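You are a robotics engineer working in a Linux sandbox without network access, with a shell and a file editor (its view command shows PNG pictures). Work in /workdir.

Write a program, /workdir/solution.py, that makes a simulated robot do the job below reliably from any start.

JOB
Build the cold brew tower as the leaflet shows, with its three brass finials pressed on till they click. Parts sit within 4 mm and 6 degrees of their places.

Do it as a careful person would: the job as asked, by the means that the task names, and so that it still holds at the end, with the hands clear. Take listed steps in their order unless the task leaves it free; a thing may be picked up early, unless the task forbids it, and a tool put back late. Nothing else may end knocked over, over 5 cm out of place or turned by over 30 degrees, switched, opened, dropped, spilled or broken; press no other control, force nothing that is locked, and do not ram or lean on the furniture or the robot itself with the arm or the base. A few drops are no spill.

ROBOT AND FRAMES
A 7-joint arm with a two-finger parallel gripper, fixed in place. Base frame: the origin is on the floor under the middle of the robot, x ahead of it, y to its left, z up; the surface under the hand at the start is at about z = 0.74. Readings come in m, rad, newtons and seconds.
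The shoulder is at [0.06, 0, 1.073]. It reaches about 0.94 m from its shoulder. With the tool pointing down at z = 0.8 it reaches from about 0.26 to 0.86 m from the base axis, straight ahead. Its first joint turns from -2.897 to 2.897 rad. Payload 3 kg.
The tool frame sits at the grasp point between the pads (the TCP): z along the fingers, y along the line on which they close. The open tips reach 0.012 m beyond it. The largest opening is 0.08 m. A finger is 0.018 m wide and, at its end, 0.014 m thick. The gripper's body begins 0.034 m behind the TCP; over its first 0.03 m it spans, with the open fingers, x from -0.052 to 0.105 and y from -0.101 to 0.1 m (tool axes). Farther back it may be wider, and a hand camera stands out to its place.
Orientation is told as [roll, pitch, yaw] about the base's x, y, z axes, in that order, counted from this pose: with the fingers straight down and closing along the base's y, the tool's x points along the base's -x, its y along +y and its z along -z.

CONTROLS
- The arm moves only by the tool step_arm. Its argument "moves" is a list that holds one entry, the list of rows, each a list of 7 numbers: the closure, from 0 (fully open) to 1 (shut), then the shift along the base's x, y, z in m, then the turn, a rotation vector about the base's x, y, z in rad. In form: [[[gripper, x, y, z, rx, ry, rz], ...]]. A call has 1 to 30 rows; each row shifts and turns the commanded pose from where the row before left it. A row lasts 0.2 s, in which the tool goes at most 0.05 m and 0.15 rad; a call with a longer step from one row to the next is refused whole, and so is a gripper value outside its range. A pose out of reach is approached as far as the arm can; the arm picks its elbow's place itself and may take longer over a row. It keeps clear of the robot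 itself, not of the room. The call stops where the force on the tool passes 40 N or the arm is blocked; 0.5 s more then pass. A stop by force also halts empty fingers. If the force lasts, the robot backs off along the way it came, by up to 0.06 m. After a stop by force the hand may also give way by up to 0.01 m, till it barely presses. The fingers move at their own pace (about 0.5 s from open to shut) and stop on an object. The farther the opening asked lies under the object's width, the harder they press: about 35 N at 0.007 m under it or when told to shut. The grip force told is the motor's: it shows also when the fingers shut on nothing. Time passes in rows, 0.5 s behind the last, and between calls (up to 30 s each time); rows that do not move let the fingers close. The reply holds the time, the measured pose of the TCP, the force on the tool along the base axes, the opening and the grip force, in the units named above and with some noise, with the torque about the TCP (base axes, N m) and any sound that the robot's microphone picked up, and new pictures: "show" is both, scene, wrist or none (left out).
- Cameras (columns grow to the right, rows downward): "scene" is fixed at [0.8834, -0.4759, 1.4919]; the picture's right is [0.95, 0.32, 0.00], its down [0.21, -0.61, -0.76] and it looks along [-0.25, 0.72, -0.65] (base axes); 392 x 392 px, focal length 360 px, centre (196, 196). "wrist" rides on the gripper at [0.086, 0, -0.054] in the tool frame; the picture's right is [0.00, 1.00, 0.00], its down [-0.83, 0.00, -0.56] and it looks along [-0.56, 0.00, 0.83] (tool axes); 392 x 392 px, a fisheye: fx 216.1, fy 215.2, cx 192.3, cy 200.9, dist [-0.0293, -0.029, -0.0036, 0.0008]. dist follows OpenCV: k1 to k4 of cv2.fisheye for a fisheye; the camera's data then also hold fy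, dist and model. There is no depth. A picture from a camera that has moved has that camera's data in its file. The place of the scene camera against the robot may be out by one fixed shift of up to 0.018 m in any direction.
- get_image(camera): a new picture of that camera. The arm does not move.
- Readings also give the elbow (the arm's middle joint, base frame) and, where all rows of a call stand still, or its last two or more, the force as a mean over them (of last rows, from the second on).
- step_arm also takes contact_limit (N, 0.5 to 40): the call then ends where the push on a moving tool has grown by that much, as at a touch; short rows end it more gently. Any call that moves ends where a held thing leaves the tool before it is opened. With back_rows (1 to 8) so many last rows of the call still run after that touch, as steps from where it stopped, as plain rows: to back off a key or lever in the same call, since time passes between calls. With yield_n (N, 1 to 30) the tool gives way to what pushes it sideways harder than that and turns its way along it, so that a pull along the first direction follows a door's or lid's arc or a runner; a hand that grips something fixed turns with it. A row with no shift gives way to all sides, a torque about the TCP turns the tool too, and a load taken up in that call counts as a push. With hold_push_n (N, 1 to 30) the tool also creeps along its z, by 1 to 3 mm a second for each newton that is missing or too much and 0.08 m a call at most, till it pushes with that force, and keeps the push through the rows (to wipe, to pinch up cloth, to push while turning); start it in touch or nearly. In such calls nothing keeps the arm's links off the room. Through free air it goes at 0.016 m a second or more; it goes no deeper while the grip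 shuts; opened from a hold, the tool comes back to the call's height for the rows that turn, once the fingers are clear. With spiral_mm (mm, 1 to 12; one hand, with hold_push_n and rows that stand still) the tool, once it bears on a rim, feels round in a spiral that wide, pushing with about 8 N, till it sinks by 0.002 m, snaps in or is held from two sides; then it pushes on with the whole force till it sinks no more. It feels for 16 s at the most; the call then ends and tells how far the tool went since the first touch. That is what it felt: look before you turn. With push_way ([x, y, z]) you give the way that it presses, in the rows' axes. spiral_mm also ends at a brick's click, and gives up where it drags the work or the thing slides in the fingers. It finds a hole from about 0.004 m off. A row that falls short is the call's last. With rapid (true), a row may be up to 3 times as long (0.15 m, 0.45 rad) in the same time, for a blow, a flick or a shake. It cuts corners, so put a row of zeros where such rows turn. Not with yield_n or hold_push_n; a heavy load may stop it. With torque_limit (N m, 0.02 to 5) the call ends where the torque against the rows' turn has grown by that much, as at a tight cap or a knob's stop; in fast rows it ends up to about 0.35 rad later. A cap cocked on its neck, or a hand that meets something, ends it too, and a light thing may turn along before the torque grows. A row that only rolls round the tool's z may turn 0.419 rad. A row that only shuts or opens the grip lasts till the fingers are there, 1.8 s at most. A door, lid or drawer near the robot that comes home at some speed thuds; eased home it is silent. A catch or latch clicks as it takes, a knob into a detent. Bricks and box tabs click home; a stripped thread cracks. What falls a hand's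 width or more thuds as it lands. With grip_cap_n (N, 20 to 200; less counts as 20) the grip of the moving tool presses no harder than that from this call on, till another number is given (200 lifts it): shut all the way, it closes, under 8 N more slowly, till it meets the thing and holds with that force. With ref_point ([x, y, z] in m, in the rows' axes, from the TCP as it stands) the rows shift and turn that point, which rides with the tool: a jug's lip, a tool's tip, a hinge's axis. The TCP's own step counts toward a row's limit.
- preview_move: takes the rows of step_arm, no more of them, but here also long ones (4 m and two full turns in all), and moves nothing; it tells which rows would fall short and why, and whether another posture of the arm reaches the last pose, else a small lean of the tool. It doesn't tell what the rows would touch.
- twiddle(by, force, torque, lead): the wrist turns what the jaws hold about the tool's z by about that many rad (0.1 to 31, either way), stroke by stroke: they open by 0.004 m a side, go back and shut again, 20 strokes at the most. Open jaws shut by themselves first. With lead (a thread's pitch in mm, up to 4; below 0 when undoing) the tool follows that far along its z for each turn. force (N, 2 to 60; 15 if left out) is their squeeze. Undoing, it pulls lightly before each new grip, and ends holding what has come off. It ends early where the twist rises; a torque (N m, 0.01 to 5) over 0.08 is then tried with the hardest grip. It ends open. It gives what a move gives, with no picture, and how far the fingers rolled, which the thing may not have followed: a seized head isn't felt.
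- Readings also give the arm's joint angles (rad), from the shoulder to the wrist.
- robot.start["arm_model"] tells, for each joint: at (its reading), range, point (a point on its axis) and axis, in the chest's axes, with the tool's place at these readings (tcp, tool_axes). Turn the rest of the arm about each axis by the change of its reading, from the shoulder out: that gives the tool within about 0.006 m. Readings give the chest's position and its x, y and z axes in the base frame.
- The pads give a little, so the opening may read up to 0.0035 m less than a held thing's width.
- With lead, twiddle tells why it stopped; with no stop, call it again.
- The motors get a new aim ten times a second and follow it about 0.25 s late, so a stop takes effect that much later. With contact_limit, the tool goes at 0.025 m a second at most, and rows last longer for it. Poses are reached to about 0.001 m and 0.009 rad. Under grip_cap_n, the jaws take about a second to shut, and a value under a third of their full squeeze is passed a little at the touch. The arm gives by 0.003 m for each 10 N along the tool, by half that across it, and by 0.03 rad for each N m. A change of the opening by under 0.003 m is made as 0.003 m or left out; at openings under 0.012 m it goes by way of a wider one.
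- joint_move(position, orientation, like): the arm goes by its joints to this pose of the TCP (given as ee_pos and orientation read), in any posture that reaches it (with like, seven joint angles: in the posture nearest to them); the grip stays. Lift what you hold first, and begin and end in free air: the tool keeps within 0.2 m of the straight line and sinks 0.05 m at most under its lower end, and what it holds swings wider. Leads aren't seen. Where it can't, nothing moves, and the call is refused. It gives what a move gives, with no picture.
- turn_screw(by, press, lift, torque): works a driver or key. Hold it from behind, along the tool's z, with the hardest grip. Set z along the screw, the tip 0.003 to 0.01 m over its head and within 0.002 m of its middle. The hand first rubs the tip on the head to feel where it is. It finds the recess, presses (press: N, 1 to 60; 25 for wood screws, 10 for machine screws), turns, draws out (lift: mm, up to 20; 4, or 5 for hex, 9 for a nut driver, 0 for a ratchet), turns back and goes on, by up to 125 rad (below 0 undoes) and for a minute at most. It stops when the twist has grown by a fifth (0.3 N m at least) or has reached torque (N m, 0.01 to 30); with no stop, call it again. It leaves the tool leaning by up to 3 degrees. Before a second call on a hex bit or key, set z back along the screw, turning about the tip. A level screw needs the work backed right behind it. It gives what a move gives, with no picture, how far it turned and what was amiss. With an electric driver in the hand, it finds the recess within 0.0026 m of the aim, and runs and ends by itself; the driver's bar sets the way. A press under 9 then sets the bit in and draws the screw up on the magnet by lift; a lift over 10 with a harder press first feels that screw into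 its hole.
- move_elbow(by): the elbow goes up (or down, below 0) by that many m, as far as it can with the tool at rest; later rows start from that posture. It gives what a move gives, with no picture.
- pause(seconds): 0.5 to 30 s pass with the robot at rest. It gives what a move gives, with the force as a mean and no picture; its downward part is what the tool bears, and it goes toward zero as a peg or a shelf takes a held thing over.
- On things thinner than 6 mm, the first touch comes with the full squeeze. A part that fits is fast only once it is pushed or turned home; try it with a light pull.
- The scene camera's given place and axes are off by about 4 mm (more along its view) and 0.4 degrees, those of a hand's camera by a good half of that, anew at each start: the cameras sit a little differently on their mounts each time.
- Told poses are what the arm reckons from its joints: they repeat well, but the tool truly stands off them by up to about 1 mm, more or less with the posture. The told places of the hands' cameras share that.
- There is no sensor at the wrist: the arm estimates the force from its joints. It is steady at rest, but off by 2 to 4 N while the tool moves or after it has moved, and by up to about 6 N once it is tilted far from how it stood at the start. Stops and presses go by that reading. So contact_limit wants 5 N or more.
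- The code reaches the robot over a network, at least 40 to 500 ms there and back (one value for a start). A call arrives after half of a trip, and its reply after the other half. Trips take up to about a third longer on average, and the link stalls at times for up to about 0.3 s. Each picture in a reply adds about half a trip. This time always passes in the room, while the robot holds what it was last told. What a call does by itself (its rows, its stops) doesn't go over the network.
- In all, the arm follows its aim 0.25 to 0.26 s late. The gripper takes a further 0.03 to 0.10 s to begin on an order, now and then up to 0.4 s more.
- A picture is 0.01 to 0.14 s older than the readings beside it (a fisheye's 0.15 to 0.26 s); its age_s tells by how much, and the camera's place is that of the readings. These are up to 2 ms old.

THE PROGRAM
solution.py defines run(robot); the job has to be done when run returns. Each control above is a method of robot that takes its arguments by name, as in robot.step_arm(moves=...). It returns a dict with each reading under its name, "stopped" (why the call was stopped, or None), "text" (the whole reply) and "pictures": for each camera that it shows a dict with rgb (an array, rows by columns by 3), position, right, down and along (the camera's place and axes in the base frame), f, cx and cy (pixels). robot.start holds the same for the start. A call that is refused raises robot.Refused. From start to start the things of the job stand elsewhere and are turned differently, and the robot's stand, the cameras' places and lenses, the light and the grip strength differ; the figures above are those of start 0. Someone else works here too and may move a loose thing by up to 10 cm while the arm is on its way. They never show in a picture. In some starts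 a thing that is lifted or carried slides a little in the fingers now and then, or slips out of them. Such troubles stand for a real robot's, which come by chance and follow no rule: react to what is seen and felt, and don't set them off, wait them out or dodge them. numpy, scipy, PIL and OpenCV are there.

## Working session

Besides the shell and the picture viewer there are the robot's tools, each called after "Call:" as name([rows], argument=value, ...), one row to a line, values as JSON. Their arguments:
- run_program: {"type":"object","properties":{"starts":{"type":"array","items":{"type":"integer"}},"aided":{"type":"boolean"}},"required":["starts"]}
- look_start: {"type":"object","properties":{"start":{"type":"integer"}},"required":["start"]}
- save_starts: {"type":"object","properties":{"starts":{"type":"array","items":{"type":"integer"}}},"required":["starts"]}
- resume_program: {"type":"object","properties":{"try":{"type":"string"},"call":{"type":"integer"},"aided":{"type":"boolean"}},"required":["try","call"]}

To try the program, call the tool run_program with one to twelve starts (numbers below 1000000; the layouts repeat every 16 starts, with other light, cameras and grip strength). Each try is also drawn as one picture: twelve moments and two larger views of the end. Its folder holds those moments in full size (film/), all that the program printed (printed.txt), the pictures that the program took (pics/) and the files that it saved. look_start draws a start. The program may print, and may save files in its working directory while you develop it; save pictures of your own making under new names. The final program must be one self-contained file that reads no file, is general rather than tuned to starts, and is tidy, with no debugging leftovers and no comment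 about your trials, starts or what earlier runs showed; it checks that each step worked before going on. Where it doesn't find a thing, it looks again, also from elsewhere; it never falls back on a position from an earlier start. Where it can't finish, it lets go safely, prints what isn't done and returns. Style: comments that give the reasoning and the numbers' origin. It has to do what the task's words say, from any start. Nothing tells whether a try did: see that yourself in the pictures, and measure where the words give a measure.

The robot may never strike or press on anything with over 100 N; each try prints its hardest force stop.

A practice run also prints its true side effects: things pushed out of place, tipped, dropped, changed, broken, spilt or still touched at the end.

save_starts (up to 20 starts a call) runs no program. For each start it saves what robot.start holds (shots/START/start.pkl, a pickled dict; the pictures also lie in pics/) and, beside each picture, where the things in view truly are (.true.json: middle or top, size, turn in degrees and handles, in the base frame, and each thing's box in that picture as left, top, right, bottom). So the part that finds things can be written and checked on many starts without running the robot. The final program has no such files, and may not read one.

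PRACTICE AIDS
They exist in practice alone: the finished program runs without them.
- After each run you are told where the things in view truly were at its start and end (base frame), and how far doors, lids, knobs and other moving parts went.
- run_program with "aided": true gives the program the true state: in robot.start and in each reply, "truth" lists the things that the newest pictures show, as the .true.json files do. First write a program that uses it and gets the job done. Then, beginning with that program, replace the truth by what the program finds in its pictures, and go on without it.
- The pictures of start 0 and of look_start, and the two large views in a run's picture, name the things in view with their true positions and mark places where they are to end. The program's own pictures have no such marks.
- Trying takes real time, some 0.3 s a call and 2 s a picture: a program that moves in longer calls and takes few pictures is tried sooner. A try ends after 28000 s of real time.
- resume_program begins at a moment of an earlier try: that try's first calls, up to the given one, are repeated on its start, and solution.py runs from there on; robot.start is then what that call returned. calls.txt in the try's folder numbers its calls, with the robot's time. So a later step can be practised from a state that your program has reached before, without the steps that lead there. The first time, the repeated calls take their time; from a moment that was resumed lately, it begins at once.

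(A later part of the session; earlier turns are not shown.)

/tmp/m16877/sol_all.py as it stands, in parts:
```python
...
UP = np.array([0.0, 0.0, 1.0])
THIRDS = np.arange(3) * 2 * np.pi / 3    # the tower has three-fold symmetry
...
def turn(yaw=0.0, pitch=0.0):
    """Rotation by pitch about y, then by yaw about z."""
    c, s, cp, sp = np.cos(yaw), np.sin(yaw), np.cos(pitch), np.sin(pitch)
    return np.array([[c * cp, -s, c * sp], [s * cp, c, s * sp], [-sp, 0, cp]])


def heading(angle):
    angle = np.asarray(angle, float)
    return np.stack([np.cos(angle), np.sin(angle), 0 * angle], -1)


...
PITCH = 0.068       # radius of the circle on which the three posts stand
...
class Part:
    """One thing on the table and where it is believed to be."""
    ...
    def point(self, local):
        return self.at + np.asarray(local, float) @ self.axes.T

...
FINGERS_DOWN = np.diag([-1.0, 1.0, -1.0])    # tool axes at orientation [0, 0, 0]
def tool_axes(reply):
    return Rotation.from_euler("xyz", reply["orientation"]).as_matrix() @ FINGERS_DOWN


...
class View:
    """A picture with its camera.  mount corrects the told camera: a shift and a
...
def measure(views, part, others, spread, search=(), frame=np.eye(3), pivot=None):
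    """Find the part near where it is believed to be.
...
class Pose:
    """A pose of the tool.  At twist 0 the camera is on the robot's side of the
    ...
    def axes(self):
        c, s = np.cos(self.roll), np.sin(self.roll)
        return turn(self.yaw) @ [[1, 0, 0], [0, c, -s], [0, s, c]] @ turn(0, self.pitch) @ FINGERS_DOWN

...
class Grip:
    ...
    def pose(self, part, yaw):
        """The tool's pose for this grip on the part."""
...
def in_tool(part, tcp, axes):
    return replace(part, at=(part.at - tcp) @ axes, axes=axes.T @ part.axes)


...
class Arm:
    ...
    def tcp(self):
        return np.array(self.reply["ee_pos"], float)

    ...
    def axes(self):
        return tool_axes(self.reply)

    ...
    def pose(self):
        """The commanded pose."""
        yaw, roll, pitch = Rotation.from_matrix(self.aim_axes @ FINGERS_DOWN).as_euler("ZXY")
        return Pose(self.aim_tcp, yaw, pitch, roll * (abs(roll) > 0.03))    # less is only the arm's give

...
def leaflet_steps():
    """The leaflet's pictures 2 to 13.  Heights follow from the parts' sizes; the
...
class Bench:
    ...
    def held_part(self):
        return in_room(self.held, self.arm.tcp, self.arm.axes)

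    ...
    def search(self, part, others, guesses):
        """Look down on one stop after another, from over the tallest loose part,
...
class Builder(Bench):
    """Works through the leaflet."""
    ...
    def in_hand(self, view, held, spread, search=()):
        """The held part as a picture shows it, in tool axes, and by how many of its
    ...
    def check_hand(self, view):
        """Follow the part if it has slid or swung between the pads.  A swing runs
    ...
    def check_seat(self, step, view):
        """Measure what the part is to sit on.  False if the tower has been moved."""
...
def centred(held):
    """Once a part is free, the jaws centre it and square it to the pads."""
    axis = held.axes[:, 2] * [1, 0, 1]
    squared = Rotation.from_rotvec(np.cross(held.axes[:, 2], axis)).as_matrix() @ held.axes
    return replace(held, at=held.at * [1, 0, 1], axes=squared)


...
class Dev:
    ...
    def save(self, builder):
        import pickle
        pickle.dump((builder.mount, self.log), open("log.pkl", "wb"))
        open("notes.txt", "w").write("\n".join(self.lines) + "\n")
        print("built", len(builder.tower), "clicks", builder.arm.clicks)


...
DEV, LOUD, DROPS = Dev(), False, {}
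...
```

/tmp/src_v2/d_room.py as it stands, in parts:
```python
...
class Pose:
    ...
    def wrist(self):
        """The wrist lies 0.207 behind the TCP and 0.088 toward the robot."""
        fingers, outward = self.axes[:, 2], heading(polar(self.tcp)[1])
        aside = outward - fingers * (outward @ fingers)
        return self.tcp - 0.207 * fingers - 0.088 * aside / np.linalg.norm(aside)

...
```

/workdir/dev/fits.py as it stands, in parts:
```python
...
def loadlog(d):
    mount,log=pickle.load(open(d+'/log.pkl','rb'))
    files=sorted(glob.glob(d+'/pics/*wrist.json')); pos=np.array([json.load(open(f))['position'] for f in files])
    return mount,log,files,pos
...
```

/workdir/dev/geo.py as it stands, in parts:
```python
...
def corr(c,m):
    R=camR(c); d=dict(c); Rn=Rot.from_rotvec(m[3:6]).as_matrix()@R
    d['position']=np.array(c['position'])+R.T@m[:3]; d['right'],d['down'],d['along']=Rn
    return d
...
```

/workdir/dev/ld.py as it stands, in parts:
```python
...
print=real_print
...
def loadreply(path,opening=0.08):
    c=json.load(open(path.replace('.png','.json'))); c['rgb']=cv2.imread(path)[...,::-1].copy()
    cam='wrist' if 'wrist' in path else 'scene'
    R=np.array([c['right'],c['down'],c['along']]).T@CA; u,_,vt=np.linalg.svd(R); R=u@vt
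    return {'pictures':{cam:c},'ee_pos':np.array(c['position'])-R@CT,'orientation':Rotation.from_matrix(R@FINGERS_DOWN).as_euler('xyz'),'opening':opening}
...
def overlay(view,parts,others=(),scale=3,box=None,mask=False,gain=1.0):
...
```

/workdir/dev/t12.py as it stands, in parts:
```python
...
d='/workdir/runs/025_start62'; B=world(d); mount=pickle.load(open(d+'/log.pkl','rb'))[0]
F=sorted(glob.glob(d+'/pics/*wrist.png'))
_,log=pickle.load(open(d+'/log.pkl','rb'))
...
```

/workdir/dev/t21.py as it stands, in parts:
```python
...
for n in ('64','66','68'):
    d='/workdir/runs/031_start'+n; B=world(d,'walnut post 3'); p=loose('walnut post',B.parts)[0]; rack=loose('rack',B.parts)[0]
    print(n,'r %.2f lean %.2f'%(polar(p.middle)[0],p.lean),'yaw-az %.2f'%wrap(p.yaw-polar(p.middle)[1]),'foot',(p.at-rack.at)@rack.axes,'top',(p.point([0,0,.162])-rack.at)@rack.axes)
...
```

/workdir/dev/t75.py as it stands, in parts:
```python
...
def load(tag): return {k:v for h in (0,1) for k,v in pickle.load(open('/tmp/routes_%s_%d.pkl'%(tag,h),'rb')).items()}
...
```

```bash
cd /workdir; sed -n 1,175p src/g_bench.py; ls dev/*.py | tr '\n' ' '; cat runs/053_start171/pics/181_wrist.json | head -40
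```

```text
# --------------------------------------------------------------------------
# Moving about the table and keeping track of what stands on it.
# --------------------------------------------------------------------------

FOUND = 0.55    # map score from which the base is believed
SURE = 0.42     # share of its outline that a part must show to count as found anew
SIDES = (0.0, np.pi, np.pi / 2, -np.pi / 2)    # twists that put the camera on each side of the fingers


class Bench:
    """The arm with what is known of the table."""

    def __init__(self, robot):
        self.arm = Arm(robot)
        self.start = robot.start
        self.mount = np.zeros(7)
        self.room = None
        self.parts = []       # all that stands on the table or in the tower
        self.tower = {}       # name -> part, for what is built
        self.held = None      # the part in the hand, in tool axes
        self.haunts = []      # where it comes from and where it is to go
        self.missing = []     # parts that are yet to be found again, each with guesses
        self.way_out = None   # height to rise to before the hand may go sideways
        self.parked = []      # loose parts that have been moved to a better spot
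        self.changed = True   # loose parts have moved since the last planning
        self.in_vain = 0      # searches in a row that found nothing
        self.refuted = []     # poses in which a part could not be taken, so that it may have been misread

    def besides(self, *parts):
        """All that could hide the given parts."""
        return without(self.parts, *parts) + ([self.held_part()] if self.held else [])

    def balls(self):
        return hand_balls(max(self.arm.opening, FULL_OPENING * (1 - self.arm.closure)), self.held)

    def held_part(self):
        return in_room(self.held, self.arm.tcp, self.arm.axes)

    def attempt(self, poses, **options):
        """A move that may be stopped; returns why.  Losing the part is trouble."""
        why = self.arm.move(poses, **options)
        if why and "left the tool" in why:
            # The jaws tell for sure: a sliding post may yet be caught by its pin.
            # With no part held, this is a late word of a loss that they have shown.
            why = self.arm.move(rest=3) or why if self.held else self.arm.move(poses, **options)
        if self.held and self.arm.opening < 0.004:    # the thinnest stem is 0.008
            part, self.held = self.held_part(), None
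            floor = max((top for x, y, r, _, top in cylinders_of(self.parts)
                         if apart(part.at, (x, y)) < r and top < part.at[2] + 0.005), default=TABLE)
            self.missing.append((resting(part.kind, part.middle, part.yaw, floor=floor), self.haunts))
            self.arm.jaws(part.shape.width + 0.01)
            raise Trouble(f"the {part.kind} slipped out of the fingers")
        return why

    def go(self, poses, **options):
        why = self.attempt(poses, **options)
        if why:
            raise Trouble(why)

    def feel(self, pose):
        """Toward the pose as fast as a guarded move may go, till something is touched."""
        return self.attempt([pose], step=0.005, contact_limit=TOUCH)

    def rise(self, pose):
        """Straight up to the pose's height, or as far as the arm reaches.  After a
        push, the first try only takes the load off, as the commanded pose lies deep."""
        for _ in range(3):
            if self.arm.tcp[2] < pose.tcp[2] - 0.002:
                why = self.attempt([replace(pose, tcp=self.arm.pose.at_height(pose.tcp[2]).tcp)], step=0.006)
                if why and not why.startswith("out of reach"):
                    raise Trouble(why)

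    def follow(self, path, **options):
        """Go along a path through free air, and 5 cm back if something is there."""
        start = self.arm.pose
        why = self.attempt(path, **options)
        if why:
            path = [start] + path
            reached = np.argmin([np.linalg.norm(pose.tcp - self.arm.tcp) + 0.1 * abs(wrap(pose.yaw - self.arm.pose.yaw))
                                 for pose in path])
            self.attempt(path[max(reached - 2, 0):max(reached, 1)][::-1], step=0.01)
            if "force" in why or "blocked" in why:
                self.room.caution += 0.01
            self.arm.straighten()
            raise Trouble(why)

    def travel(self, goal, **options):
        """Go to a free pose round whatever is in the way."""
        if self.way_out:
            self.rise(self.arm.pose.at_height(self.way_out))
            self.way_out = None
        up, across, down = self.room.route(self.arm.pose, goal, self.balls(), cylinders_of(self.parts))
        # A repeated pose makes a still row, which keeps the arm from cutting the corner.
        path = up + up[-1:] + across + across[-1:]
        if len(across) > 4:
            self.follow(path)
            self.arm.straighten()
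            path = []
        self.follow(path + down + [goal], **options)

    def view(self):
        return View(self.arm.reply, "wrist", self.mount)

    def look(self, pose=None):
        """A wrist picture; it is up to 0.26 s old, so the arm rests first."""
        if pose is None:
            self.go([], rest=1, show="wrist")
        else:
            self.travel(pose, rest=2, show="wrist")
        return self.view()

    def outlook(self, pose, target, lowest, overhead=False):
        """A free pose like the given one, but higher, that has the target in view;
        None if there is none.  Overhead puts the camera as nearly over it as may
        be: from there, an error in height does not turn into one in position."""
        balls, cylinders = self.balls(), cylinders_of(self.parts)
        options = product((1, 0.7, 0.4, 0) if overhead else (0,), np.arange(0, 0.3, 0.015))
        for share, lift in sorted(options, key=lambda option: option[1] - 0.12 * option[0]):
            found = pose.at_height(lowest + lift).moved(share * (target - pose.camera) * [1, 1, 0]).within_reach()
            if found.possible() and found.sees(target) and self.room.clearance(found, balls, cylinders) > 0.01:
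                return found
        return None

    # ---- the survey ----

    def scan(self, stops):
        """Pictures from 0.25 over the table, which is above all loose parts."""
        views = []
        for r, azimuth, twist in stops:
            pose = facing(heading(azimuth) * r + [*SHOULDER[:2], TABLE + 0.25], twist)
            self.go(sweep(self.arm.pose, pose), rest=2, show="wrist")
            views.append(self.view())
        self.arm.straighten()
        return views

    def survey(self):
        """Find the base, calibrate the camera on it and map everything else."""
        views = [View(self.start, camera, self.mount) for camera in ("scene", "wrist")]
        base, score = TableMap(views, SHOULDER, 0.9).find("base", [])
        if score < FOUND:
            views = self.scan((0.55, azimuth, 0) for azimuth in np.arange(1.8, -1.9, -0.6))
            base, score = TableMap(views, SHOULDER, 0.9).find("base", [])
        if score < FOUND:
            raise Trouble("the base is nowhere to be seen")
        # Three arcs, the last with the camera turned outward, cover all that is in reach
        # round the base.  Neighbouring pictures overlap by more than half.
        fan = polar(base.at)[1] + np.linspace(0.75, -0.75, 5)
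        views = self.scan([(0.42, azimuth, 0) for azimuth in fan] + [(0.66, azimuth, 0) for azimuth in fan[::-1]]
                          + [(0.70, azimuth, np.pi) for azimuth in fan])

        base, _ = TableMap(views, base.at, 0.2).find("base", [])
        middle = base.point([[0, 0, 0.026]])
        near = [view for view in views if apart(view.eye, base.at) < 0.27 and view.shows(view.project(middle))[0]]
        mount, base, support = calibrate(near, self.base_in(near, base, []), [], self.mount, 1.0)
        DEV.note("calibrated", mount * 1e3, base.at, base.yaw, support)  #dev
        if support < SEEN:
            raise Trouble("the base's outline does not fit the pictures")
        self.mount = mount
        for view in views:
            view.remount(mount)
        self.tower["base"] = base = replace(base, built=True)
        self.map_table(views, base)

    @staticmethod
    def base_in(views, base, others):
        """The base's exact place, from a rough one, and the turn at which three
        spots on the pitch circle are darker than the wood round them."""
        nearest = nearest_views(views, base)[0]
        found, _ = measure([nearest], base, others, (0.01, 0.01, 0.01, 0, 0, 0),
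                           [(0, span(0.012, 0.002)), (1, span(0.012, 0.002)), (2, span(0.008, 0.004))])
        red = np.log(nearest.rgb[..., 0] + 6)
        spots = cv2.GaussianBlur(red, (0, 0), 1.5) - cv2.GaussianBlur(red, (0, 0), 5)
        yaws = span(np.pi / 3, 0.01)
dev/base.py dev/build.py dev/calall.py dev/col.py dev/crop.py dev/devlog.py dev/dims.py dev/dims2.py dev/e1.py dev/e61.py dev/e62.py dev/e63.py dev/e64.py dev/e65.py dev/e_.py dev/ed.py dev/eps.py dev/fits.py dev/fk.py dev/geo.py dev/ld.py dev/lint.py dev/mc.py dev/mc2.py dev/mc3.py dev/mc4.py dev/mont.py dev/null.py dev/orth.py dev/pecks.py dev/rp.py dev/solution_v10_final.py dev/solution_v8b_final.py dev/solution_v9d_final.py dev/stats.py dev/t1.py dev/t10.py dev/t10s.py dev/t11.py dev/t12.py dev/t13.py dev/t14.py dev/t15.py dev/t16.py dev/t17.py dev/t18.py dev/t19.py dev/t2.py dev/t20.py dev/t21.py dev/t22.py dev/t23.py dev/t24.py dev/t3.py dev/t30.py dev/t31.py dev/t4.py dev/t40.py dev/t41.py dev/t42.py dev/t43.py dev/t44.py dev/t45.py dev/t46.py dev/t47.py dev/t48.py dev/t5.py dev/t6.py dev/t60.py dev/t61.py dev/t62.py dev/t63.py dev/t64.py dev/t7.py dev/t70.py dev/t71.py dev/t72.py dev/t73.py dev/t74.py dev/t75.py dev/t76.py dev/t8.py dev/t9.py dev/t90.py dev/t91.py dev/topview.py {"position": [0.4381, 0.25, 0.9604], "right": [-0.5501, 0.8352, -0.0009], "down": [0.6909, 0.4556, 0.5614], "along": [0.4692, 0.3081, -0.8276], "f": 216.1, "cx": 192.3, "cy": 200.9, "fy": 215.2, "dist": [-0.0293, -0.029, -0.0036, 0.0008], "model": "fisheye", "age_s": 0.178}
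```

```bash
cd /workdir; grep -n "class View" -A48 src/b_view.py; cat dev/ld.py | head -40; sed -n 175,215p src/g_bench.py; head -12 runs/054_start171/notes.txt | cut -c1-200
```

```text
17:class View:
18-    """A picture with its camera.  mount corrects the told camera: a shift and a
19-    turn in the camera's own axes, and a relative change of the focal length."""
20-
21-    def __init__(self, reply, camera, mount):
22-        self.picture = picture = reply["pictures"][camera]
23-        left, _, right = np.linalg.svd([picture["right"], picture["down"], picture["along"]])
24-        self.told_axes = left @ right
25-        self.rgb = np.asarray(picture["rgb"], np.float32)
26-        smooth = cv2.GaussianBlur(self.rgb, (0, 0), 1.0)
27-        self.slopes = [cv2.Sobel(smooth, cv2.CV_32F, dx, 1 - dx, ksize=1) for dx in (1, 0)]
28-        self.remount(mount)
29-        rows, columns = np.indices(self.rgb.shape[:2])
30-        self.free = np.ones(rows.shape, np.uint8)
31-        self.free[:3] = self.free[-3:] = self.free[:, :3] = self.free[:, -3:] = 0
32-        if camera == "wrist":
33-            self.mask_hand(reply, columns - picture["cx"], rows - picture["cy"])
34-
35-    def remount(self, mount):
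36-        self.eye = self.picture["position"] + mount[:3] @ self.told_axes
37-        self.axes = Rotation.from_rotvec(mount[3:6]).as_matrix() @ self.told_axes
38-        self.focal = (1 + mount[6]) * np.array([self.picture["f"], self.picture.get("fy", self.picture["f"])])
39-
40-    def mask_hand(self, reply, du, dv):
41-        """Blank the lens's black rim and the gripper's body, which ride with the camera
42-        and so keep their pixels, and the two fingers with some 2 mm round them."""
43-        self.free[(np.hypot(du, dv) > 210) | (dv > 144 - 0.0022 * du ** 2)] = 0
44-        inner = reply["opening"] / 2
45-        for side in (-1, 1):
46-            pad = box_corners((-0.011, 0.011), (inner, inner + 0.018), (-0.010, 0.014))
47-            root = box_corners((-0.013, 0.013), (inner + 0.002, inner + 0.034), (-0.036,))
48-            corners = np.vstack([pad, root]) * [1, side, 1] @ tool_axes(reply).T + reply["ee_pos"]
49-            cv2.fillConvexPoly(self.free, cv2.convexHull(self.project(corners).round().astype(np.int32)), 0)
50-
51-    def project(self, points):
52-        """Pixel positions of points, by OpenCV's pinhole or fisheye model."""
53-        local = (points - self.eye) @ self.axes.T
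54-        off = np.hypot(local[..., 0], local[..., 1]) + 1e-12
55-        angle = np.minimum(np.arctan2(off, local[..., 2]), 1.5)
56-        if self.picture.get("model") == "fisheye":
57-            radius = angle * np.polyval([*self.picture["dist"][::-1], 1], angle ** 2)
58-        else:
59-            radius = np.tan(angle)
60-        centre = [self.picture["cx"], self.picture["cy"]]
61-        return centre + self.focal * local[..., :2] * (radius / off)[..., None]
62-
63-    def shows(self, uv):
64-        return sample(self.free, uv, cv2.INTER_NEAREST) > 0
65-
import sys,glob,json,os,pickle; sys.path.insert(0,'/workdir'); sys.path.insert(0,'/workdir/dev')
import numpy as np, cv2
from mont import mont
np.set_printoptions(suppress=True,precision=2,linewidth=170)
src=''.join(open(f).read() for f in sorted(glob.glob(os.environ.get('SRC','/workdir/src')+'/*.py')))
src+=open('/workdir/dev/devlog.py').read(); os.makedirs('/tmp/m%d'%os.getpid(),exist_ok=True); open('/tmp/m%d/sol_all.py'%os.getpid(),'w').write(src); sys.path.insert(0,'/tmp/m%d'%os.getpid())
from sol_all import *
import sol_all as S
print=real_print
CT=np.array([0.086,0,-0.054]); CA=np.array([[0,1,0],[-.8266,0,-.5628],[-.5628,0,.8266]])
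def loadreply(path,opening=0.08):
    c=json.load(open(path.replace('.png','.json'))); c['rgb']=cv2.imread(path)[...,::-1].copy()
    cam='wrist' if 'wrist' in path else 'scene'
    R=np.array([c['right'],c['down'],c['along']]).T@CA; u,_,vt=np.linalg.svd(R); R=u@vt
    return {'pictures':{cam:c},'ee_pos':np.array(c['position'])-R@CT,'orientation':Rotation.from_matrix(R@FINGERS_DOWN).as_euler('xyz'),'opening':opening}
def loadview(path,mount=np.zeros(7),opening=0.08):
    return View(loadreply(path,opening),'wrist' if 'wrist' in path else 'scene',mount)
def overlay(view,parts,others=(),scale=3,box=None,mask=False,gain=1.0):
    im=(view.rgb[...,::-1]*gain).clip(0,255)
    if mask: im=im*(0.6+0.4*view.free[...,None])
    im=cv2.resize(im.astype(np.uint8),None,fx=scale,fy=scale,interpolation=cv2.INTER_CUBIC); U=[]
    for k,p in enumerate(parts):
        pts,_=visible_outline(view,p,[o for o in others if o is not p]); uv=view.project(p.point(pts)); U.append(uv)
        for q in uv: cv2.circle(im,(int((q[0]+.5)*scale*8-4),int((q[1]+.5)*scale*8-4)),5,[(0,255,0),(0,255,255),(255,0,255)][k%3],-1,cv2.LINE_AA,3)
    if box:
        uv=np.vstack(U); m=np.clip((uv.min(0)+uv.max(0))/2 if len(uv) else np.array([196,196]),box/2,392-box/2); a=((m-box/2)*scale).astype(int); im=im[a[1]:a[1]+int(box*scale),a[0]:a[0]+int(box*scale)]
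    return im
NAMES={'round tower base':'base','long walnut post':'walnut post','short beech post':'beech post','three-armed shelf':'shelf','cork coaster':'coaster','straight glass carafe':'carafe','white drip lid':'white lid','short grounds glass':'grounds glass','stemmed steel filter':'filter','red shower lid':'red lid','tall water glass':'water glass'}
        yaws = span(np.pi / 3, 0.01)
        holes = found.point(heading(yaws[:, None] + THIRDS) * PITCH + 0.026 * UP)
        return resting("base", found.at, found.yaw + yaws[sample(spots, nearest.project(holes)).sum(1).argmin()])

    def refine_mount(self):
        """Views of the base from four sides and two heights pin the camera's
        mount down at working distance."""
        base, views = self.tower["base"], []
        for twist, height in ((np.pi, 0.2), (np.pi, 0.09), (np.pi / 2, 0.09), (0, 0.09), (-np.pi / 2, 0.09), (0, 0.2)):
            pose = facing(base.at, twist)
            if pose := self.outlook(pose.moved(0.05 * heading(pose.yaw)), base.middle, TABLE + height):
                views.append(self.look(pose))
                if not self.is_there(base, views[-1], 0.004):
                    raise Trouble("the base did not stay where it was seen")
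        self.mount, found, _ = calibrate(views, base, self.besides(base), self.mount, 0.5)
        DEV.note("calibrated", self.mount * 1e3, found.at, found.yaw, _)  #dev
        base.at, base.axes = found.at, found.axes

    def map_table(self, views, base):
        """Find the leaflet, the rack and the loose parts round the base."""
        table = TableMap(views, base.at, 0.6)
        leaflet, score = table.find("leaflet", [])
        self.room = Room(table, leaflet if score > 0.4 else None)    # it may stand out of reach and sight
        rack, _ = table.find("rack", [base])
        self.parts, self.missing = [base, rack, *self.rack_contents(rack, views)], []
        # The hole farthest from the rack is filled first, so no post has to be lifted over another.
        base.axes = turn(max(base.yaw + THIRDS, key=lambda yaw: heading(yaw) @ (base.at - rack.at)))
        for kind in LOOSE_KINDS:
            part, score = table.find(kind, self.parts)
            DEV.note("found", kind, part.at, round(score, 2))  #dev
            if score < 0.8:    # its colour leaves a doubt, so its outline decides
                part, score = max((fit_standing(nearest_views(views, place)[:3], place, self.parts, 0.008)
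                                   for place, _ in table.places(kind, self.parts, 5)), key=lambda fit: fit[1])
                DEV.note("  !! outline", kind, part.at, round(score, 2))  #dev
            if score < SEEN:    # the search then spreads out from the base
                self.missing.append((resting(kind, base.at), []))
            else:
                self.parts.append(resting(kind, part.at, part.yaw))

    def rack_contents(self, rack, views):
        """The rack's outline fits either way round; its posts tell which."""
   54 elbow 0.0375 0.0023 [-0.015 -0.023  0.019 -0.002 -0.009 -0.001  0.007] [ 0.207  0.311 -0.3  ] None
   54 calibrated [ 0.305  1.531 -2.254 -2.727 -1.113  5.147  0.304] [0.574 0.275 0.74 ] 0.7063 0.6922
   54 rack 1 0.1951
   54 rack -1 0.5412
   54 found shelf [0.626 0.661 0.74 ] 0.99
   54 found shelf [0.33  0.445 0.74 ] 0.99
   54 found red lid [ 0.862 -0.127  0.74 ] 1.0
   54 found blue lid [0.734 0.405 0.74 ] 1.0
   54 found coaster [ 0.72  -0.061  0.74 ] 0.96
   54 found white lid [ 0.774 -0.157  0.74 ] 1.0
   54 found grounds glass [0.848 0.103 0.74 ] 1.05
   54 found water glass [0.766 0.191 0.74 ] 1.46
```

```bash
cd /workdir; cat > dev/t92.py <<'E'
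from ld import *
import types
st=pickle.load(open('/workdir/runs/054_start171/states.pkl','rb'))
s=st['walnut post 3']; mount=s['mount']; print('mount',mount*1e3)
parts=[Part(*p) for p in s['parts']]
base=parts[0]
parts=[p for p in parts if p.built or p.kind=='rack']
print([(p.kind,p.at.round(4)) for p in parts], base.yaw)
b=Builder.__new__(Builder); b.parts=parts; b.mount=mount; b.tower={'base':base}
class A: pass
b.arm=A()
def at(n,opening=0.018):
    r=loadreply(f'/workdir/runs/053_start171/pics/{n:03d}_wrist.png',opening)
    b.arm.reply=r; b.arm.tcp=r['ee_pos']; b.arm.axes=tool_axes(r)
    yaw,roll,pitch=Rotation.from_matrix(b.arm.axes@FINGERS_DOWN).as_euler('ZXY'); b.arm.pose=Pose(b.arm.tcp,yaw,pitch)
    return View(r,'wrist',mount)
steps=leaflet_steps(); ims=[]
for k,(ref,hov) in enumerate([(101,[111]),(126,[134,145,158]),(174,[181,189,192,201,213])]):
    v=at(ref); part=Part('walnut post',np.r_[b.arm.tcp[:2],0.750],np.eye(3))
    b.haunts=[part]
    b.held=in_tool(part,b.arm.tcp,b.arm.axes)
    b.first_seen,p=b.in_hand(v,b.held,(0.001,0.001,0.003,0,0.005,0)); print('ref',ref,b.first_seen.at*1e3,p)
    b.held=centred(replace(b.held,at=np.r_[0,0,b.first_seen.at[2]],axes=FINGERS_DOWN.T@np.eye(3))); b.first_seen=centred(b.first_seen); b.last_seen=b.first_seen
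    b.parts=[p for p in parts if p.kind!='walnut post']+[p for p in parts if p.kind=='walnut post'][:k]
    for n in hov:
        v=at(n); DEV.lines=[]; b.check_hand(v); b.check_seat(steps[k],v)
        seat=steps[k].seat(b.tower)
        print(n,'\n   '.join(DEV.lines)); print('    held',b.held.at*1e3,'foot-seat (tool level)',(b.held_part().at-seat.at)@turn(b.arm.pose.yaw)*1e3,'seat',(seat.at*1e3).round(1))
        if n in(134,181,192,213): ims.append(overlay(v,[b.held_part(),base],b.parts+[b.held_part()],scale=6,box=None,gain=2.0)[6*90:6*230,6*125:6*265])
cv2.imwrite('/tmp/o.png',np.vstack([np.hstack(ims[:2]),np.hstack(ims[2:])]))
E
cd dev; OMP_NUM_THREADS=1 python3 t92.py
```

```text
mount [ 0.301  1.245 -1.836 -2.459 -0.527  5.555 -0.035]
[('base', array([0.573, 0.274, 0.74 ])), ('rack', array([0.481, 0.567, 0.74 ])), ('walnut post', array([0.587, 0.208, 0.75 ])), ('walnut post', array([0.625, 0.319, 0.75 ]))] -1.386106186558148
ref 101 [  0.651  -0.432 129.388] 11.977277311071399Traceback (most recent call last):
  File "/workdir/dev/t92.py", line 26, in <module>
    v=at(n); DEV.lines=[]; b.check_hand(v); b.check_seat(steps[k],v)
                           ~~~~~~~~~~~~^^^
  File "/tmp/m17240/sol_all.py", line 2105, in check_hand
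    DEV.hand("hand", self, view, fits, found)  #dev
    ~~~~~~~~^^^^^^^^^^^^^^^^^^^^^^^^^^^^^^^^^
  File "/tmp/m17240/sol_all.py", line 2439, in hand
    self.fit(tag, view, in_room(b.last_seen, tcp, axes), in_room(found, tcp, axes), 0.0, b.parts, turn(b.arm.pose.yaw))
    ~~~~~~~~^^^^^^^^^^^^^^^^^^^^^^^^^^^^^^^^^^^^^^^^^^^^^^^^^^^^^^^^^^^^^^^^^^^^^^^^^^^^^^^^^^^^^^^^^^^^^^^^^^^^^^^^^^^
  File "/tmp/m17240/sol_all.py", line 2461, in fit
    self.log.append(("fit", tag, np.array(view.picture["position"]), self.reply, pack(before), pack(after), support,
                                                                     ^^^^^^^^^^
AttributeError: 'Dev' object has no attribute 'reply'
```

View /tmp/o.png

```text
The path /tmp/o.png does not exist. Please provide a valid path.
```

```bash
cd /workdir/dev; sed -i 's/^b.arm=A()/b.arm=A(); DEV.reply={}/' t92.py; OMP_NUM_THREADS=1 python3 t92.py
```

```text
mount [ 0.301  1.245 -1.836 -2.459 -0.527  5.555 -0.035]
[('base', array([0.573, 0.274, 0.74 ])), ('rack', array([0.481, 0.567, 0.74 ])), ('walnut post', array([0.587, 0.208, 0.75 ])), ('walnut post', array([0.625, 0.319, 0.75 ]))] -1.386106186558148
ref 101 [  0.651  -0.432 129.388] 11.977277311071399
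111     0   hand   walnut post   sup 0.00 d [ 0.   0.3 -0. ] [0. 0. 0.] pts [8, 8, 5, 0]
       0   hover  base          sup 0.77 d [1.  0.1 0. ] [-0.  0. -0.]
    held [  0.      0.258 129.388] foot-seat (tool level) [-0.572 -0.256 29.216] seat [586.5 208.  750. ]
ref 126 [ -0.851  -0.6   128.844] 6.972670602967092
134     0   hand   walnut post   sup 0.00 d [ 0.  -0.7  0. ] [0. 0. 0.] pts [5, 5, 2, -4]
       0   hover  base          sup 0.79 d [ 0.2 -0.2 -0.4] [-0. -0. -1.]
    held [  0.     -0.68  128.844] foot-seat (tool level) [-0.435 -1.121 29.216] seat [625.9 318.9 750. ]
145     0   hand   walnut post   sup 0.00 d [-0.  0.  0.] [0. 0. 0.] pts [7, 6, 4, 0]
       0   hover  base          sup 0.80 d [ 0.  -0.2 -0.1] [-0.  0.  1.]
    held [  0.     -0.669 128.844] foot-seat (tool level) [-2.524 -0.05  29.55 ] seat [626.  318.8 750. ]
158     0   hand   walnut post   sup 0.00 d [-0. -0.  0.] [0. 0. 0.] pts [5, 5, 2, 0]
       0   hover  base          sup 0.81 d [-0.1  0.2 -0.2] [ 0. -0. -2.]
    held [  0.     -0.703 128.844] foot-seat (tool level) [-2.787  0.502 28.804] seat [625.9 318.8 750. ]
ref 174 [ -0.84  -0.22 129.03] 7.919474125310746
181     0   hand   walnut post   sup 0.00 d [ 0.   0.5 -0. ] [0. 0. 0.] pts [9, 9, 7, -5]
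       0   hover  base          sup 0.70 d [ 0.3  0.2 -0.3] [-0.  0.  4.]
    held [  0.      0.462 129.03 ] foot-seat (tool level) [-0.663  0.288 27.219] seat [510.2 297.5 750. ]
189     0   hand   walnut post   sup 0.00 d [ 0.   0.1 -0. ] [0. 0. 0.] pts [9, 9, 6, 3]
       0   hover  base          sup 0.70 d [ 0.1 -0.1  0. ] [0. 0. 7.]
    held [  0.      0.553 129.03 ] foot-seat (tool level) [ 1.345  0.638 16.688] seat [510.2 297.  750. ]
192     0   hand   walnut post   sup 0.00 d [ 0.  -0.1 -0. ] [0. 0. 0.] pts [10, 10, 8, 3]
       0   hover  base          sup 0.68 d [-0.1  0.  -0.1] [ 0.  0. -7.]
    held [  0.      0.483 129.03 ] foot-seat (tool level) [-1.1    1.112 28.596] seat [510.3 297.5 750. ]
201     0   hand   walnut post   sup 0.00 d [-0.  0. -0.] [0. 0. 0.] pts [9, 9, 6, -6]
       0   hover  base          sup 0.69 d [-0.1 -0.1 -0.2] [-0. -0.  2.]
    held [  0.      0.504 129.03 ] foot-seat (tool level) [-0.189 -0.67  28.111] seat [510.2 297.2 750. ]
213     0   hand   walnut post   sup 0.00 d [-0.  0. -0.] [0. 0. 0.] pts [7, 7, 4, -6]
       0   hover  base          sup 0.70 d [-0.1 -0.1 -0.3] [ 0. -0.  0.]
    held [  0.      0.533 129.03 ] foot-seat (tool level) [ 1.16  -0.164 26.903] seat [510.2 297.  750. ]
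```

View /tmp/o.png

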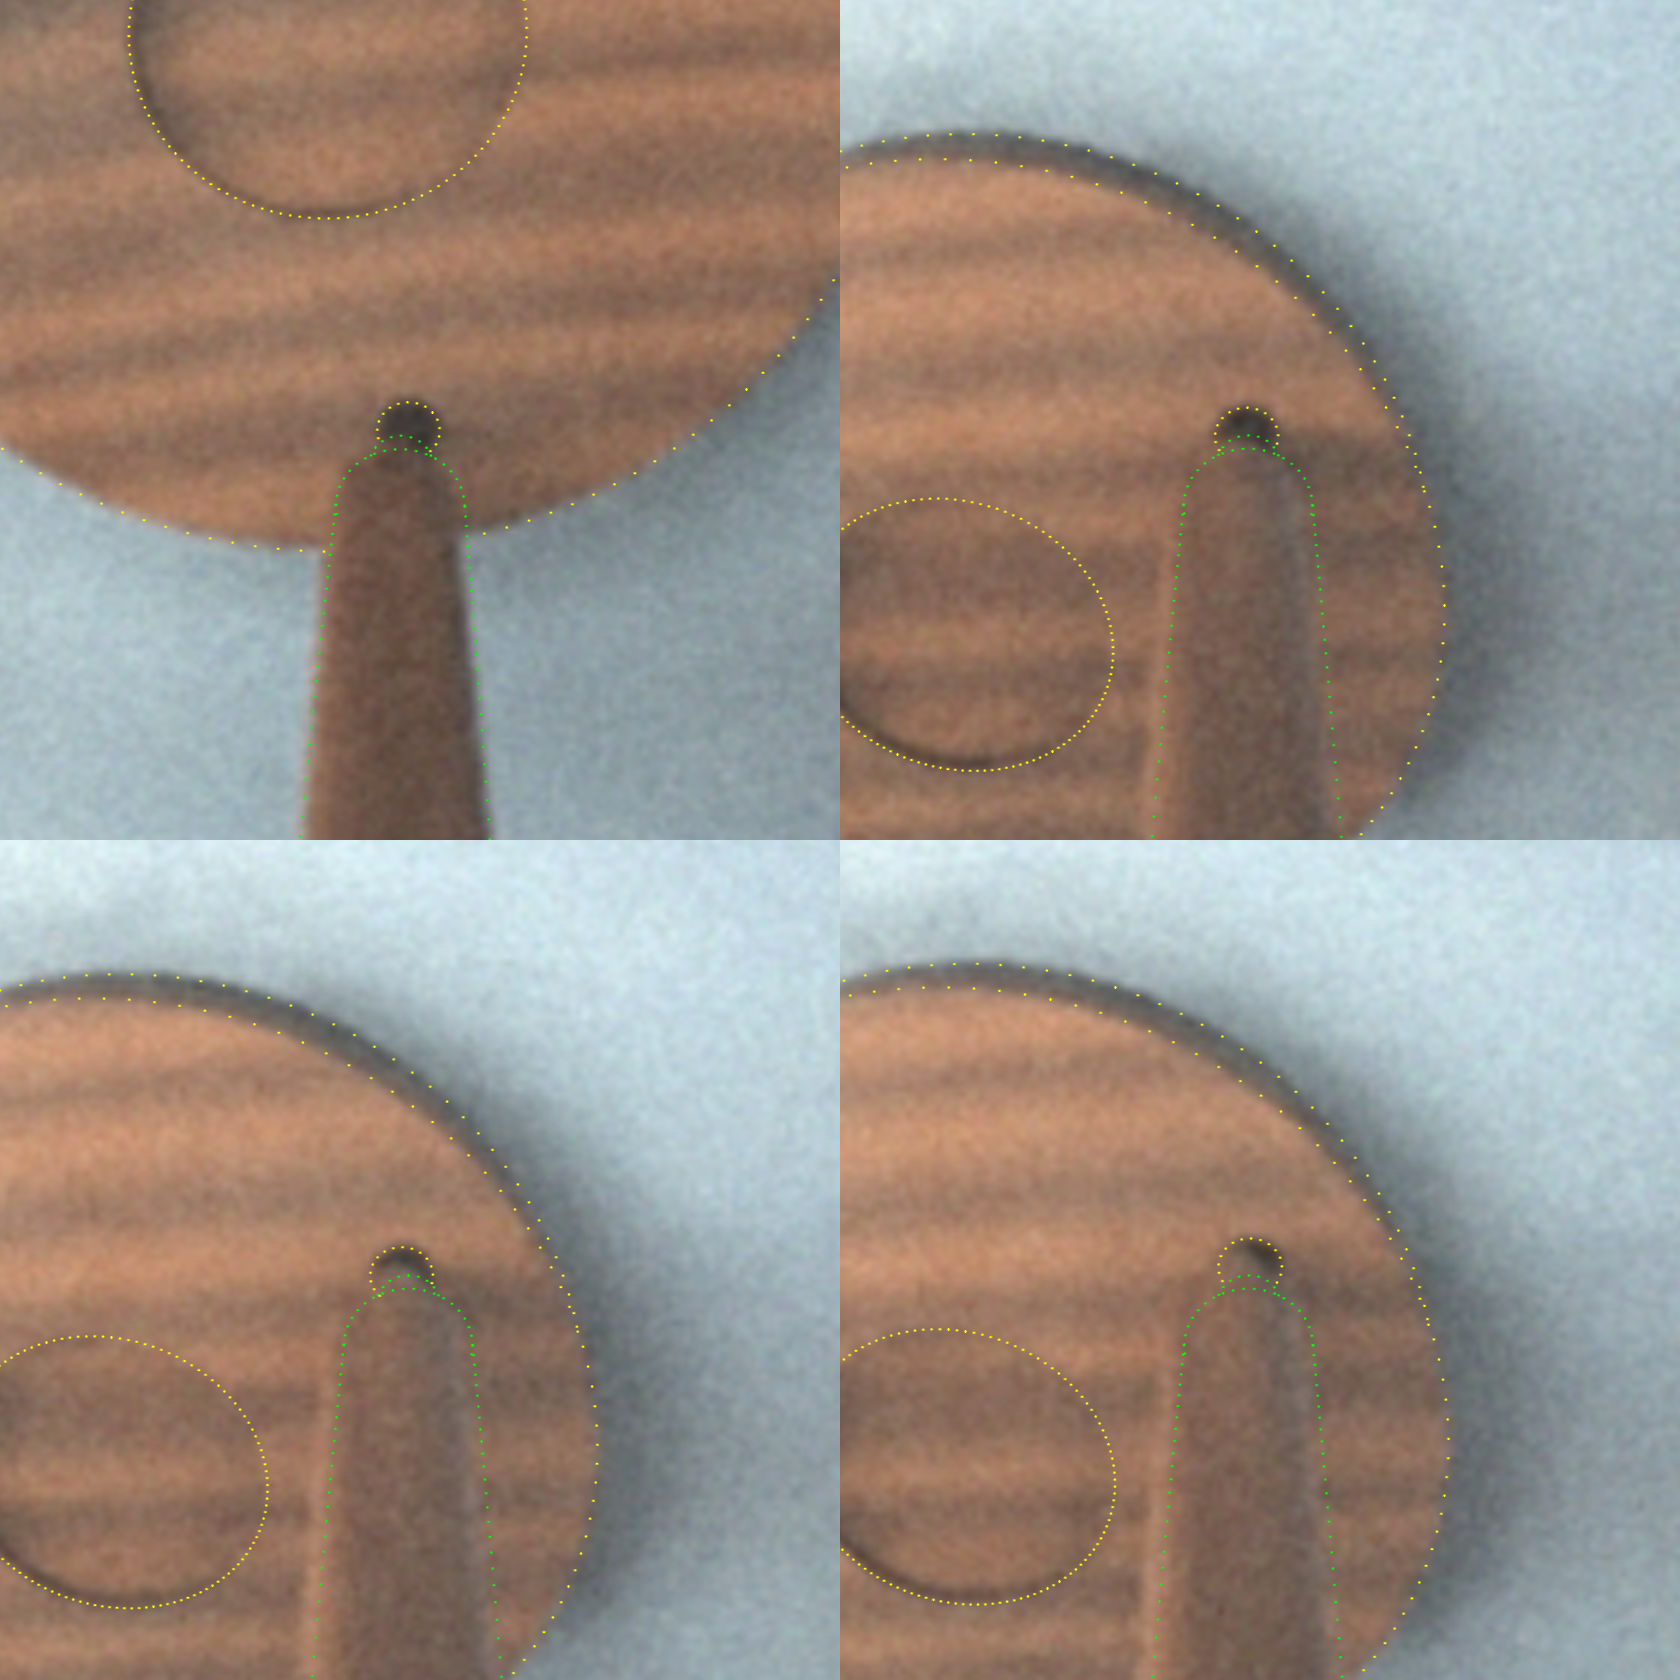

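```bash
cd /workdir; cat > dev/t93.py <<'E'
import glob,re,collections,numpy as np
np.set_printoptions(suppress=True,precision=2,linewidth=200)
R=[]
for f in sorted(glob.glob('runs/*/notes.txt')):
    run=f.split('/')[1]
    if int(run[:3])<32: continue
    cur=None; d={}; step=None; bad=set()
    for l in open(f):
        m=re.search(r'=== (.*?) \(call',l)
        if m: step=m[1]
        if 'park' in l: parking=True
        m=re.search(r'plan (.*?) r ([\d.]+) twist (\S+) pitch (\S+)',l)
        if m: pitch=float(m[4])
        m=re.search(r' ref +(.*?) +sup (\S+) d \[(.*?)\]',l)
        if m: cur=dict(kind=m[1],ref=np.array(m[3].split(),float),pitch=pitch,step=step,hand=[])
        m=re.search(r' hand +(.*?) +sup \S+ d \[(.*?)\].*pts \[(.*?)\]',l)
        if m and cur: cur['hand'].append(np.array(m[2].split(),float)); cur.setdefault('pts',eval(m[3]))
        if 'SLID' in l and cur: cur['slid']=True
        if 'peck' in l and cur: cur['peck']=cur.get('peck',0)+1
        if ' hover ' in l and cur and cur['hand'] and 'kept' not in cur: cur['kept']=1; d[step]=cur
    if len(d)>15: R.append((run,d))
names=list(R[0][1])
print(len(R))
def y(c): return c['hand'][0][1]
good=['coaster','carafe','white lid','grounds glass','red lid','blue lid','water glass']
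rows=collections.defaultdict(list)
for run,d in R:
    g=[y(d[n]) for n in good if n in d and not d[n].get('slid')]
    for n,c in d.items():
        if not c.get('slid') and abs(c['pitch'])<0.6: rows[n].append((y(c),np.median(g),c['ref'][1],c.get('peck',0)))
for n in names:
    a=np.array(rows[n]); print('%-14s n %3d hand y %.2f+-%.2f  runmedian %.2f+-%.2f diff %.2f+-%.2f corr %.2f | ref %.2f+-%.2f corr(ref,med) %.2f pecked %d'%(n,len(a),a[:,0].mean(),a[:,0].std(),a[:,1].mean(),a[:,1].std(),(a[:,0]-a[:,1]).mean(),(a[:,0]-a[:,1]).std(),np.corrcoef(a[:,0],a[:,1])[0,1],a[:,2].mean(),a[:,2].std(),np.corrcoef(a[:,2],a[:,1])[0,1],(a[:,3]>0).sum()))
E
python3 dev/t93.py
```

```text
112
walnut post 1  n 105 hand y 0.01+-0.53  runmedian 0.04+-0.58 diff -0.04+-0.36 corr 0.80 | ref 0.01+-0.49 corr(ref,med) 0.64 pecked 0
walnut post 2  n 101 hand y 0.01+-0.55  runmedian 0.04+-0.59 diff -0.03+-0.33 corr 0.84 | ref 0.04+-0.54 corr(ref,med) 0.67 pecked 0
walnut post 3  n 106 hand y 0.02+-0.63  runmedian 0.03+-0.59 diff -0.02+-0.20 corr 0.95 | ref 0.01+-0.64 corr(ref,med) 0.75 pecked 1
coaster        n  91 hand y 0.01+-0.64  runmedian -0.00+-0.59 diff 0.02+-0.18 corr 0.96 | ref -0.09+-0.66 corr(ref,med) 0.70 pecked 1
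carafe         n 111 hand y 0.02+-0.60  runmedian 0.03+-0.59 diff -0.00+-0.16 corr 0.96 | ref 0.01+-0.76 corr(ref,med) 0.66 pecked 0
white lid      n 106 hand y -0.02+-0.60  runmedian 0.03+-0.60 diff -0.05+-0.20 corr 0.94 | ref -0.03+-0.70 corr(ref,med) 0.60 pecked 0
lower shelf    n  92 hand y 0.04+-0.49  runmedian 0.06+-0.57 diff -0.02+-0.39 corr 0.74 | ref 0.12+-0.44 corr(ref,med) 0.67 pecked 0
grounds glass  n 108 hand y 0.07+-0.60  runmedian 0.02+-0.60 diff 0.04+-0.14 corr 0.97 | ref -0.00+-0.71 corr(ref,med) 0.74 pecked 0
filter         n 111 hand y -0.04+-0.61  runmedian 0.04+-0.59 diff -0.08+-0.19 corr 0.95 | ref -0.08+-0.65 corr(ref,med) 0.62 pecked 0
red lid        n  97 hand y 0.04+-0.64  runmedian 0.04+-0.58 diff -0.00+-0.17 corr 0.97 | ref -0.08+-0.72 corr(ref,med) 0.65 pecked 0
beech post 1   n 106 hand y -0.02+-0.49  runmedian 0.04+-0.60 diff -0.06+-0.38 corr 0.77 | ref -0.08+-0.58 corr(ref,med) 0.65 pecked 0
beech post 2   n 107 hand y -0.09+-0.51  runmedian 0.06+-0.59 diff -0.14+-0.43 corr 0.70 | ref 0.03+-0.54 corr(ref,med) 0.63 pecked 0
beech post 3   n 105 hand y -0.04+-0.47  runmedian 0.06+-0.59 diff -0.11+-0.36 corr 0.80 | ref 0.01+-0.55 corr(ref,med) 0.82 pecked 0
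upper shelf    n  86 hand y -0.01+-0.60  runmedian 0.03+-0.60 diff -0.04+-0.37 corr 0.81 | ref 0.15+-0.53 corr(ref,med) 0.22 pecked 0
finial 1       n 109 hand y 0.01+-0.57  runmedian 0.04+-0.59 diff -0.03+-0.20 corr 0.94 | ref -0.06+-0.55 corr(ref,med) 0.74 pecked 0
finial 2       n 109 hand y 0.01+-0.59  runmedian 0.03+-0.59 diff -0.01+-0.21 corr 0.94 | ref -0.00+-0.54 corr(ref,med) 0.77 pecked 0
finial 3       n  92 hand y -0.00+-0.53  runmedian 0.01+-0.57 diff -0.01+-0.23 corr 0.91 | ref -0.02+-0.49 corr(ref,med) 0.52 pecked 0
water glass    n 106 hand y 0.12+-0.60  runmedian 0.05+-0.60 diff 0.07+-0.19 corr 0.95 | ref 0.09+-0.66 corr(ref,med) 0.62 pecked 0
needle         n  87 hand y -0.00+-0.61  runmedian 0.04+-0.61 diff -0.04+-0.20 corr 0.94 | ref -0.04+-0.53 corr(ref,med) 0.82 pecked 2
blue lid       n 100 hand y -0.01+-0.62  runmedian 0.03+-0.60 diff -0.04+-0.17 corr 0.96 | ref -0.05+-0.63 corr(ref,med) 0.63 pecked 1
```

```bash
cd /workdir; cat dev/fits.py | head -40; grep -n "^def measure" -A42 src/b_view.py; ls runs/052_start160 | head; du -sh runs | tail -1
```

```text
"""python3 dev/fits.py RUN [kind-substr] [tag,tag] [box] -> /tmp/f.png ; green = before, yellow = after"""
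from ld import *
def loadlog(d):
    mount,log=pickle.load(open(d+'/log.pkl','rb'))
    files=sorted(glob.glob(d+'/pics/*wrist.json')); pos=np.array([json.load(open(f))['position'] for f in files])
    return mount,log,files,pos
def fits(d,kind='',tags=None):
    mount,log,files,pos=loadlog(d); out=[]
    for e in log:
        if e[0]!='fit' or kind not in e[4][0] or (tags and e[1] not in tags): continue
        i=np.argmin(np.linalg.norm(pos-e[2],axis=1)); f=files[i].replace('.json','.png')
        rep=loadreply(f,e[3]['opening'])
        v=View(rep,'wrist',mount); out.append(dict(tag=e[1],file=f,view=v,reply=e[3],before=Part(*e[4]),after=Part(*e[5]),sup=e[6],others=[Part(*o) for o in e[7]]))
    return out
if __name__=='__main__':
    a=sys.argv+['']*6; F=fits(a[1],a[2],a[3].split(',') if a[3] else None); box=int(a[4] or 200); ims=[]
    if a[5]: F=F[slice(*[int(x) if x else None for x in a[5].split(':')])]
    for f in F:
        g=min(2.5,200/np.percentile(f['view'].rgb,98))
        im=overlay(f['view'],[f['before'],f['after']],f['others'],scale=max(1,round(480/box)),box=box,gain=g)
        cv2.putText(im,'%s %s %s %.2f'%(f['file'][-13:-10],f['tag'],f['after'].kind,f['sup']),(3,14),0,.5,(0,0,255),1); ims.append(im)
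    mont(ims,'/tmp/f.png',min(len(ims),3)); print(len(ims))
192:def measure(views, part, others, spread, search=(), frame=np.eye(3), pivot=None):
193-    """Find the part near where it is believed to be.
194-
195-    spread holds the likely errors of its shift and turn in frame's axes (0 for
196-    none).  Rings lie close together, so several placings from the search get a
197-    fit.  Returns the corrected part and the share of its outline that was found."""
198-    pivot = part.at if pivot is None else pivot
199-    placings = try_placings(views, part, others, search, frame, pivot) if search else ()
200-    starts = [np.zeros(6)] + [change for _, change in placings]
201-    fits = [fit_edges(views, others, lambda v: nudged(part, v, frame, pivot), start, np.array(spread, float),
202-                      (3, 2, 2, 1.5, 1.5)) for start in starts]
203-    # A fit from the believed place wins a near tie.
204-    values, support = fits[np.argmax([fit[1] + 0.04 * (number == 0) for number, fit in enumerate(fits)])]
205-    return nudged(part, values, frame, pivot), support
206-
207-
208-def in_sight(view, part, others):
209-    """The share of the part's outline that the view should show."""
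210-    whole = part.looks.outline((view.eye - part.at) @ part.axes)[0]
211-    return len(visible_outline(view, part, others)[0]) / len(whole)
212-
213-
214-def span(reach, step):
215-    return np.arange(-reach, reach + step / 2, step)
216-
217-
218-def calibrate(views, base, others, mount, doubt):
219-    """Fit the wrist camera's mount and the base's place to views of the base;
220-    mount is the best guess so far, and doubt scales how far it may be out.
221-    Returns the mount, the base and the share of its outline that was found."""
222-    base = resting("base", base.at, base.yaw)
223-
224-    def apply(values):
225-        for view in views:
226-            view.remount(mount + values[6:])
227-        return nudged(base, values, np.eye(3), base.at)
228-
229-    # Each view is first matched on its own, as the mount may be off by 1 cm.
230-    marks = np.vstack([heading(THIRDS) * PITCH, heading(THIRDS + np.pi) * PITCH]) + 0.026 * UP
231-    search = [(0, span(0.016, 0.002)), (1, span(0.016, 0.002)), (5, span(0.08, 0.04))]
232-    pixels = []
233-    for view in views:
234-        found, _ = measure([view], base, others, (0.01, 0.01, 0.005, 0, 0, 0.1), search)
calls.txt
film
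film.png
log.pkl
notes.txt
pics
printed.txt
solution.py
states.pkl
7.8G	runs
```

```bash
cd /workdir/dev; cat > t94.py <<'E'
"""walnut posts: sideways foot by pure shift / with free tilt, against where the foot really went in (told pose after descent)"""
from fits import *
out=[]
for d in sorted(glob.glob('/workdir/runs/0[345]*/log.pkl'))[int(sys.argv[1])::2]:
    d=os.path.dirname(d)
    if int(d.split('/')[-1][:3])<35 or not glob.glob(d+'/pics/*wrist.png'): continue
    try: mount,log,files,pos=loadlog(d)
    except Exception: continue
    E=[e for e in log if e[0]=='fit']
    for i,e in enumerate(E[:-3]):
        if not(e[1]=='hand' and e[4][0]=='walnut post' and E[i-1][1]=='ref' and E[i+1][1]=='hover' and E[i+2][1]=='hand' and E[i+3][1]=='placed'): continue
        j=np.argmin(np.linalg.norm(pos-e[2],axis=1)); f=files[j].replace('.json','.png')
        if np.linalg.norm(pos[j]-e[2])>2e-4 or not os.path.exists(f): continue
        rep=loadreply(f,e[3]['opening']); v=View(rep,'wrist',mount)
        before,after,others=Part(*e[4]),Part(*e[5]),[Part(*o) for o in e[7]]
        tcp,axes=np.array(e[3]['ee_pos']),tool_axes(e[3])
        if axes[2,2]>-0.98 or np.linalg.norm(((after.at-before.at)@axes)[::2])>1e-5: continue
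        yaw=Rotation.from_matrix(axes@FINGERS_DOWN).as_euler('ZXY')[0]; level=turn(yaw)
        ys=[((after.at-tcp)@axes)[1]]
        for tilt in (0.005,0.02):
            fd,_=measure([v],before,others,(0.0003,0.001,0.0003,tilt,0.002,0),(),level,tcp); ys.append(((fd.at-tcp)@axes)[1])
        base=Part(*E[i+1][5]); holes=base.point(heading(THIRDS)*PITCH+0.010*UP)
        r2=E[i+2][3]; t2,a2=np.array(r2['ee_pos']),tool_axes(r2)
        foot=t2+a2@(((before.at-tcp)@axes)*[1,0,1]); hole=holes[np.argmin(np.linalg.norm(holes-foot,axis=1))]
        out.append([*ys,((hole-foot)@a2)[1]])
np.save('/tmp/t94_%s.npy'%sys.argv[1],np.array(out)*1e3)
E
export OMP_NUM_THREADS=1; python3 t94.py 0 & python3 t94.py 1; wait; python3 - <<'E'
import numpy as np
a=np.vstack([np.load('/tmp/t94_%d.npy'%i) for i in (0,1)]); print(len(a),a.mean(0).round(2),a.std(0).round(2))
for k,n in enumerate(['shift','tilt .005','tilt .02']): print(n,'resid',(a[:,3]-a[:,k]).std().round(3),'corr',np.corrcoef(a[:,3],a[:,k])[0,1].round(2))
for k in (1,2):
    X=np.c_[a[:,0],a[:,k]-a[:,0],np.ones(len(a))]; c,*_=np.linalg.lstsq(X,a[:,3],rcond=None); s=(a[:,3]-X@c).std()*np.sqrt(np.diag(np.linalg.inv(X.T@X))); print(k,c.round(2),s.round(2),'std of change',X[:,1].std().round(2))
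E
```

```text
132 [ 0.05 -0.16 -0.27 -0.03] [0.56 0.63 0.8  0.64]
shift resid 0.373 corr 0.82
tilt .005 resid 0.474 corr 0.72
tilt .02 resid 0.663 corr 0.6
1 [ 1.03  0.34 -0.02] [0.05 0.06 0.03] std of change 0.51
2 [ 1.04  0.25 -0.01] [0.05 0.04 0.03] std of change 0.76
```

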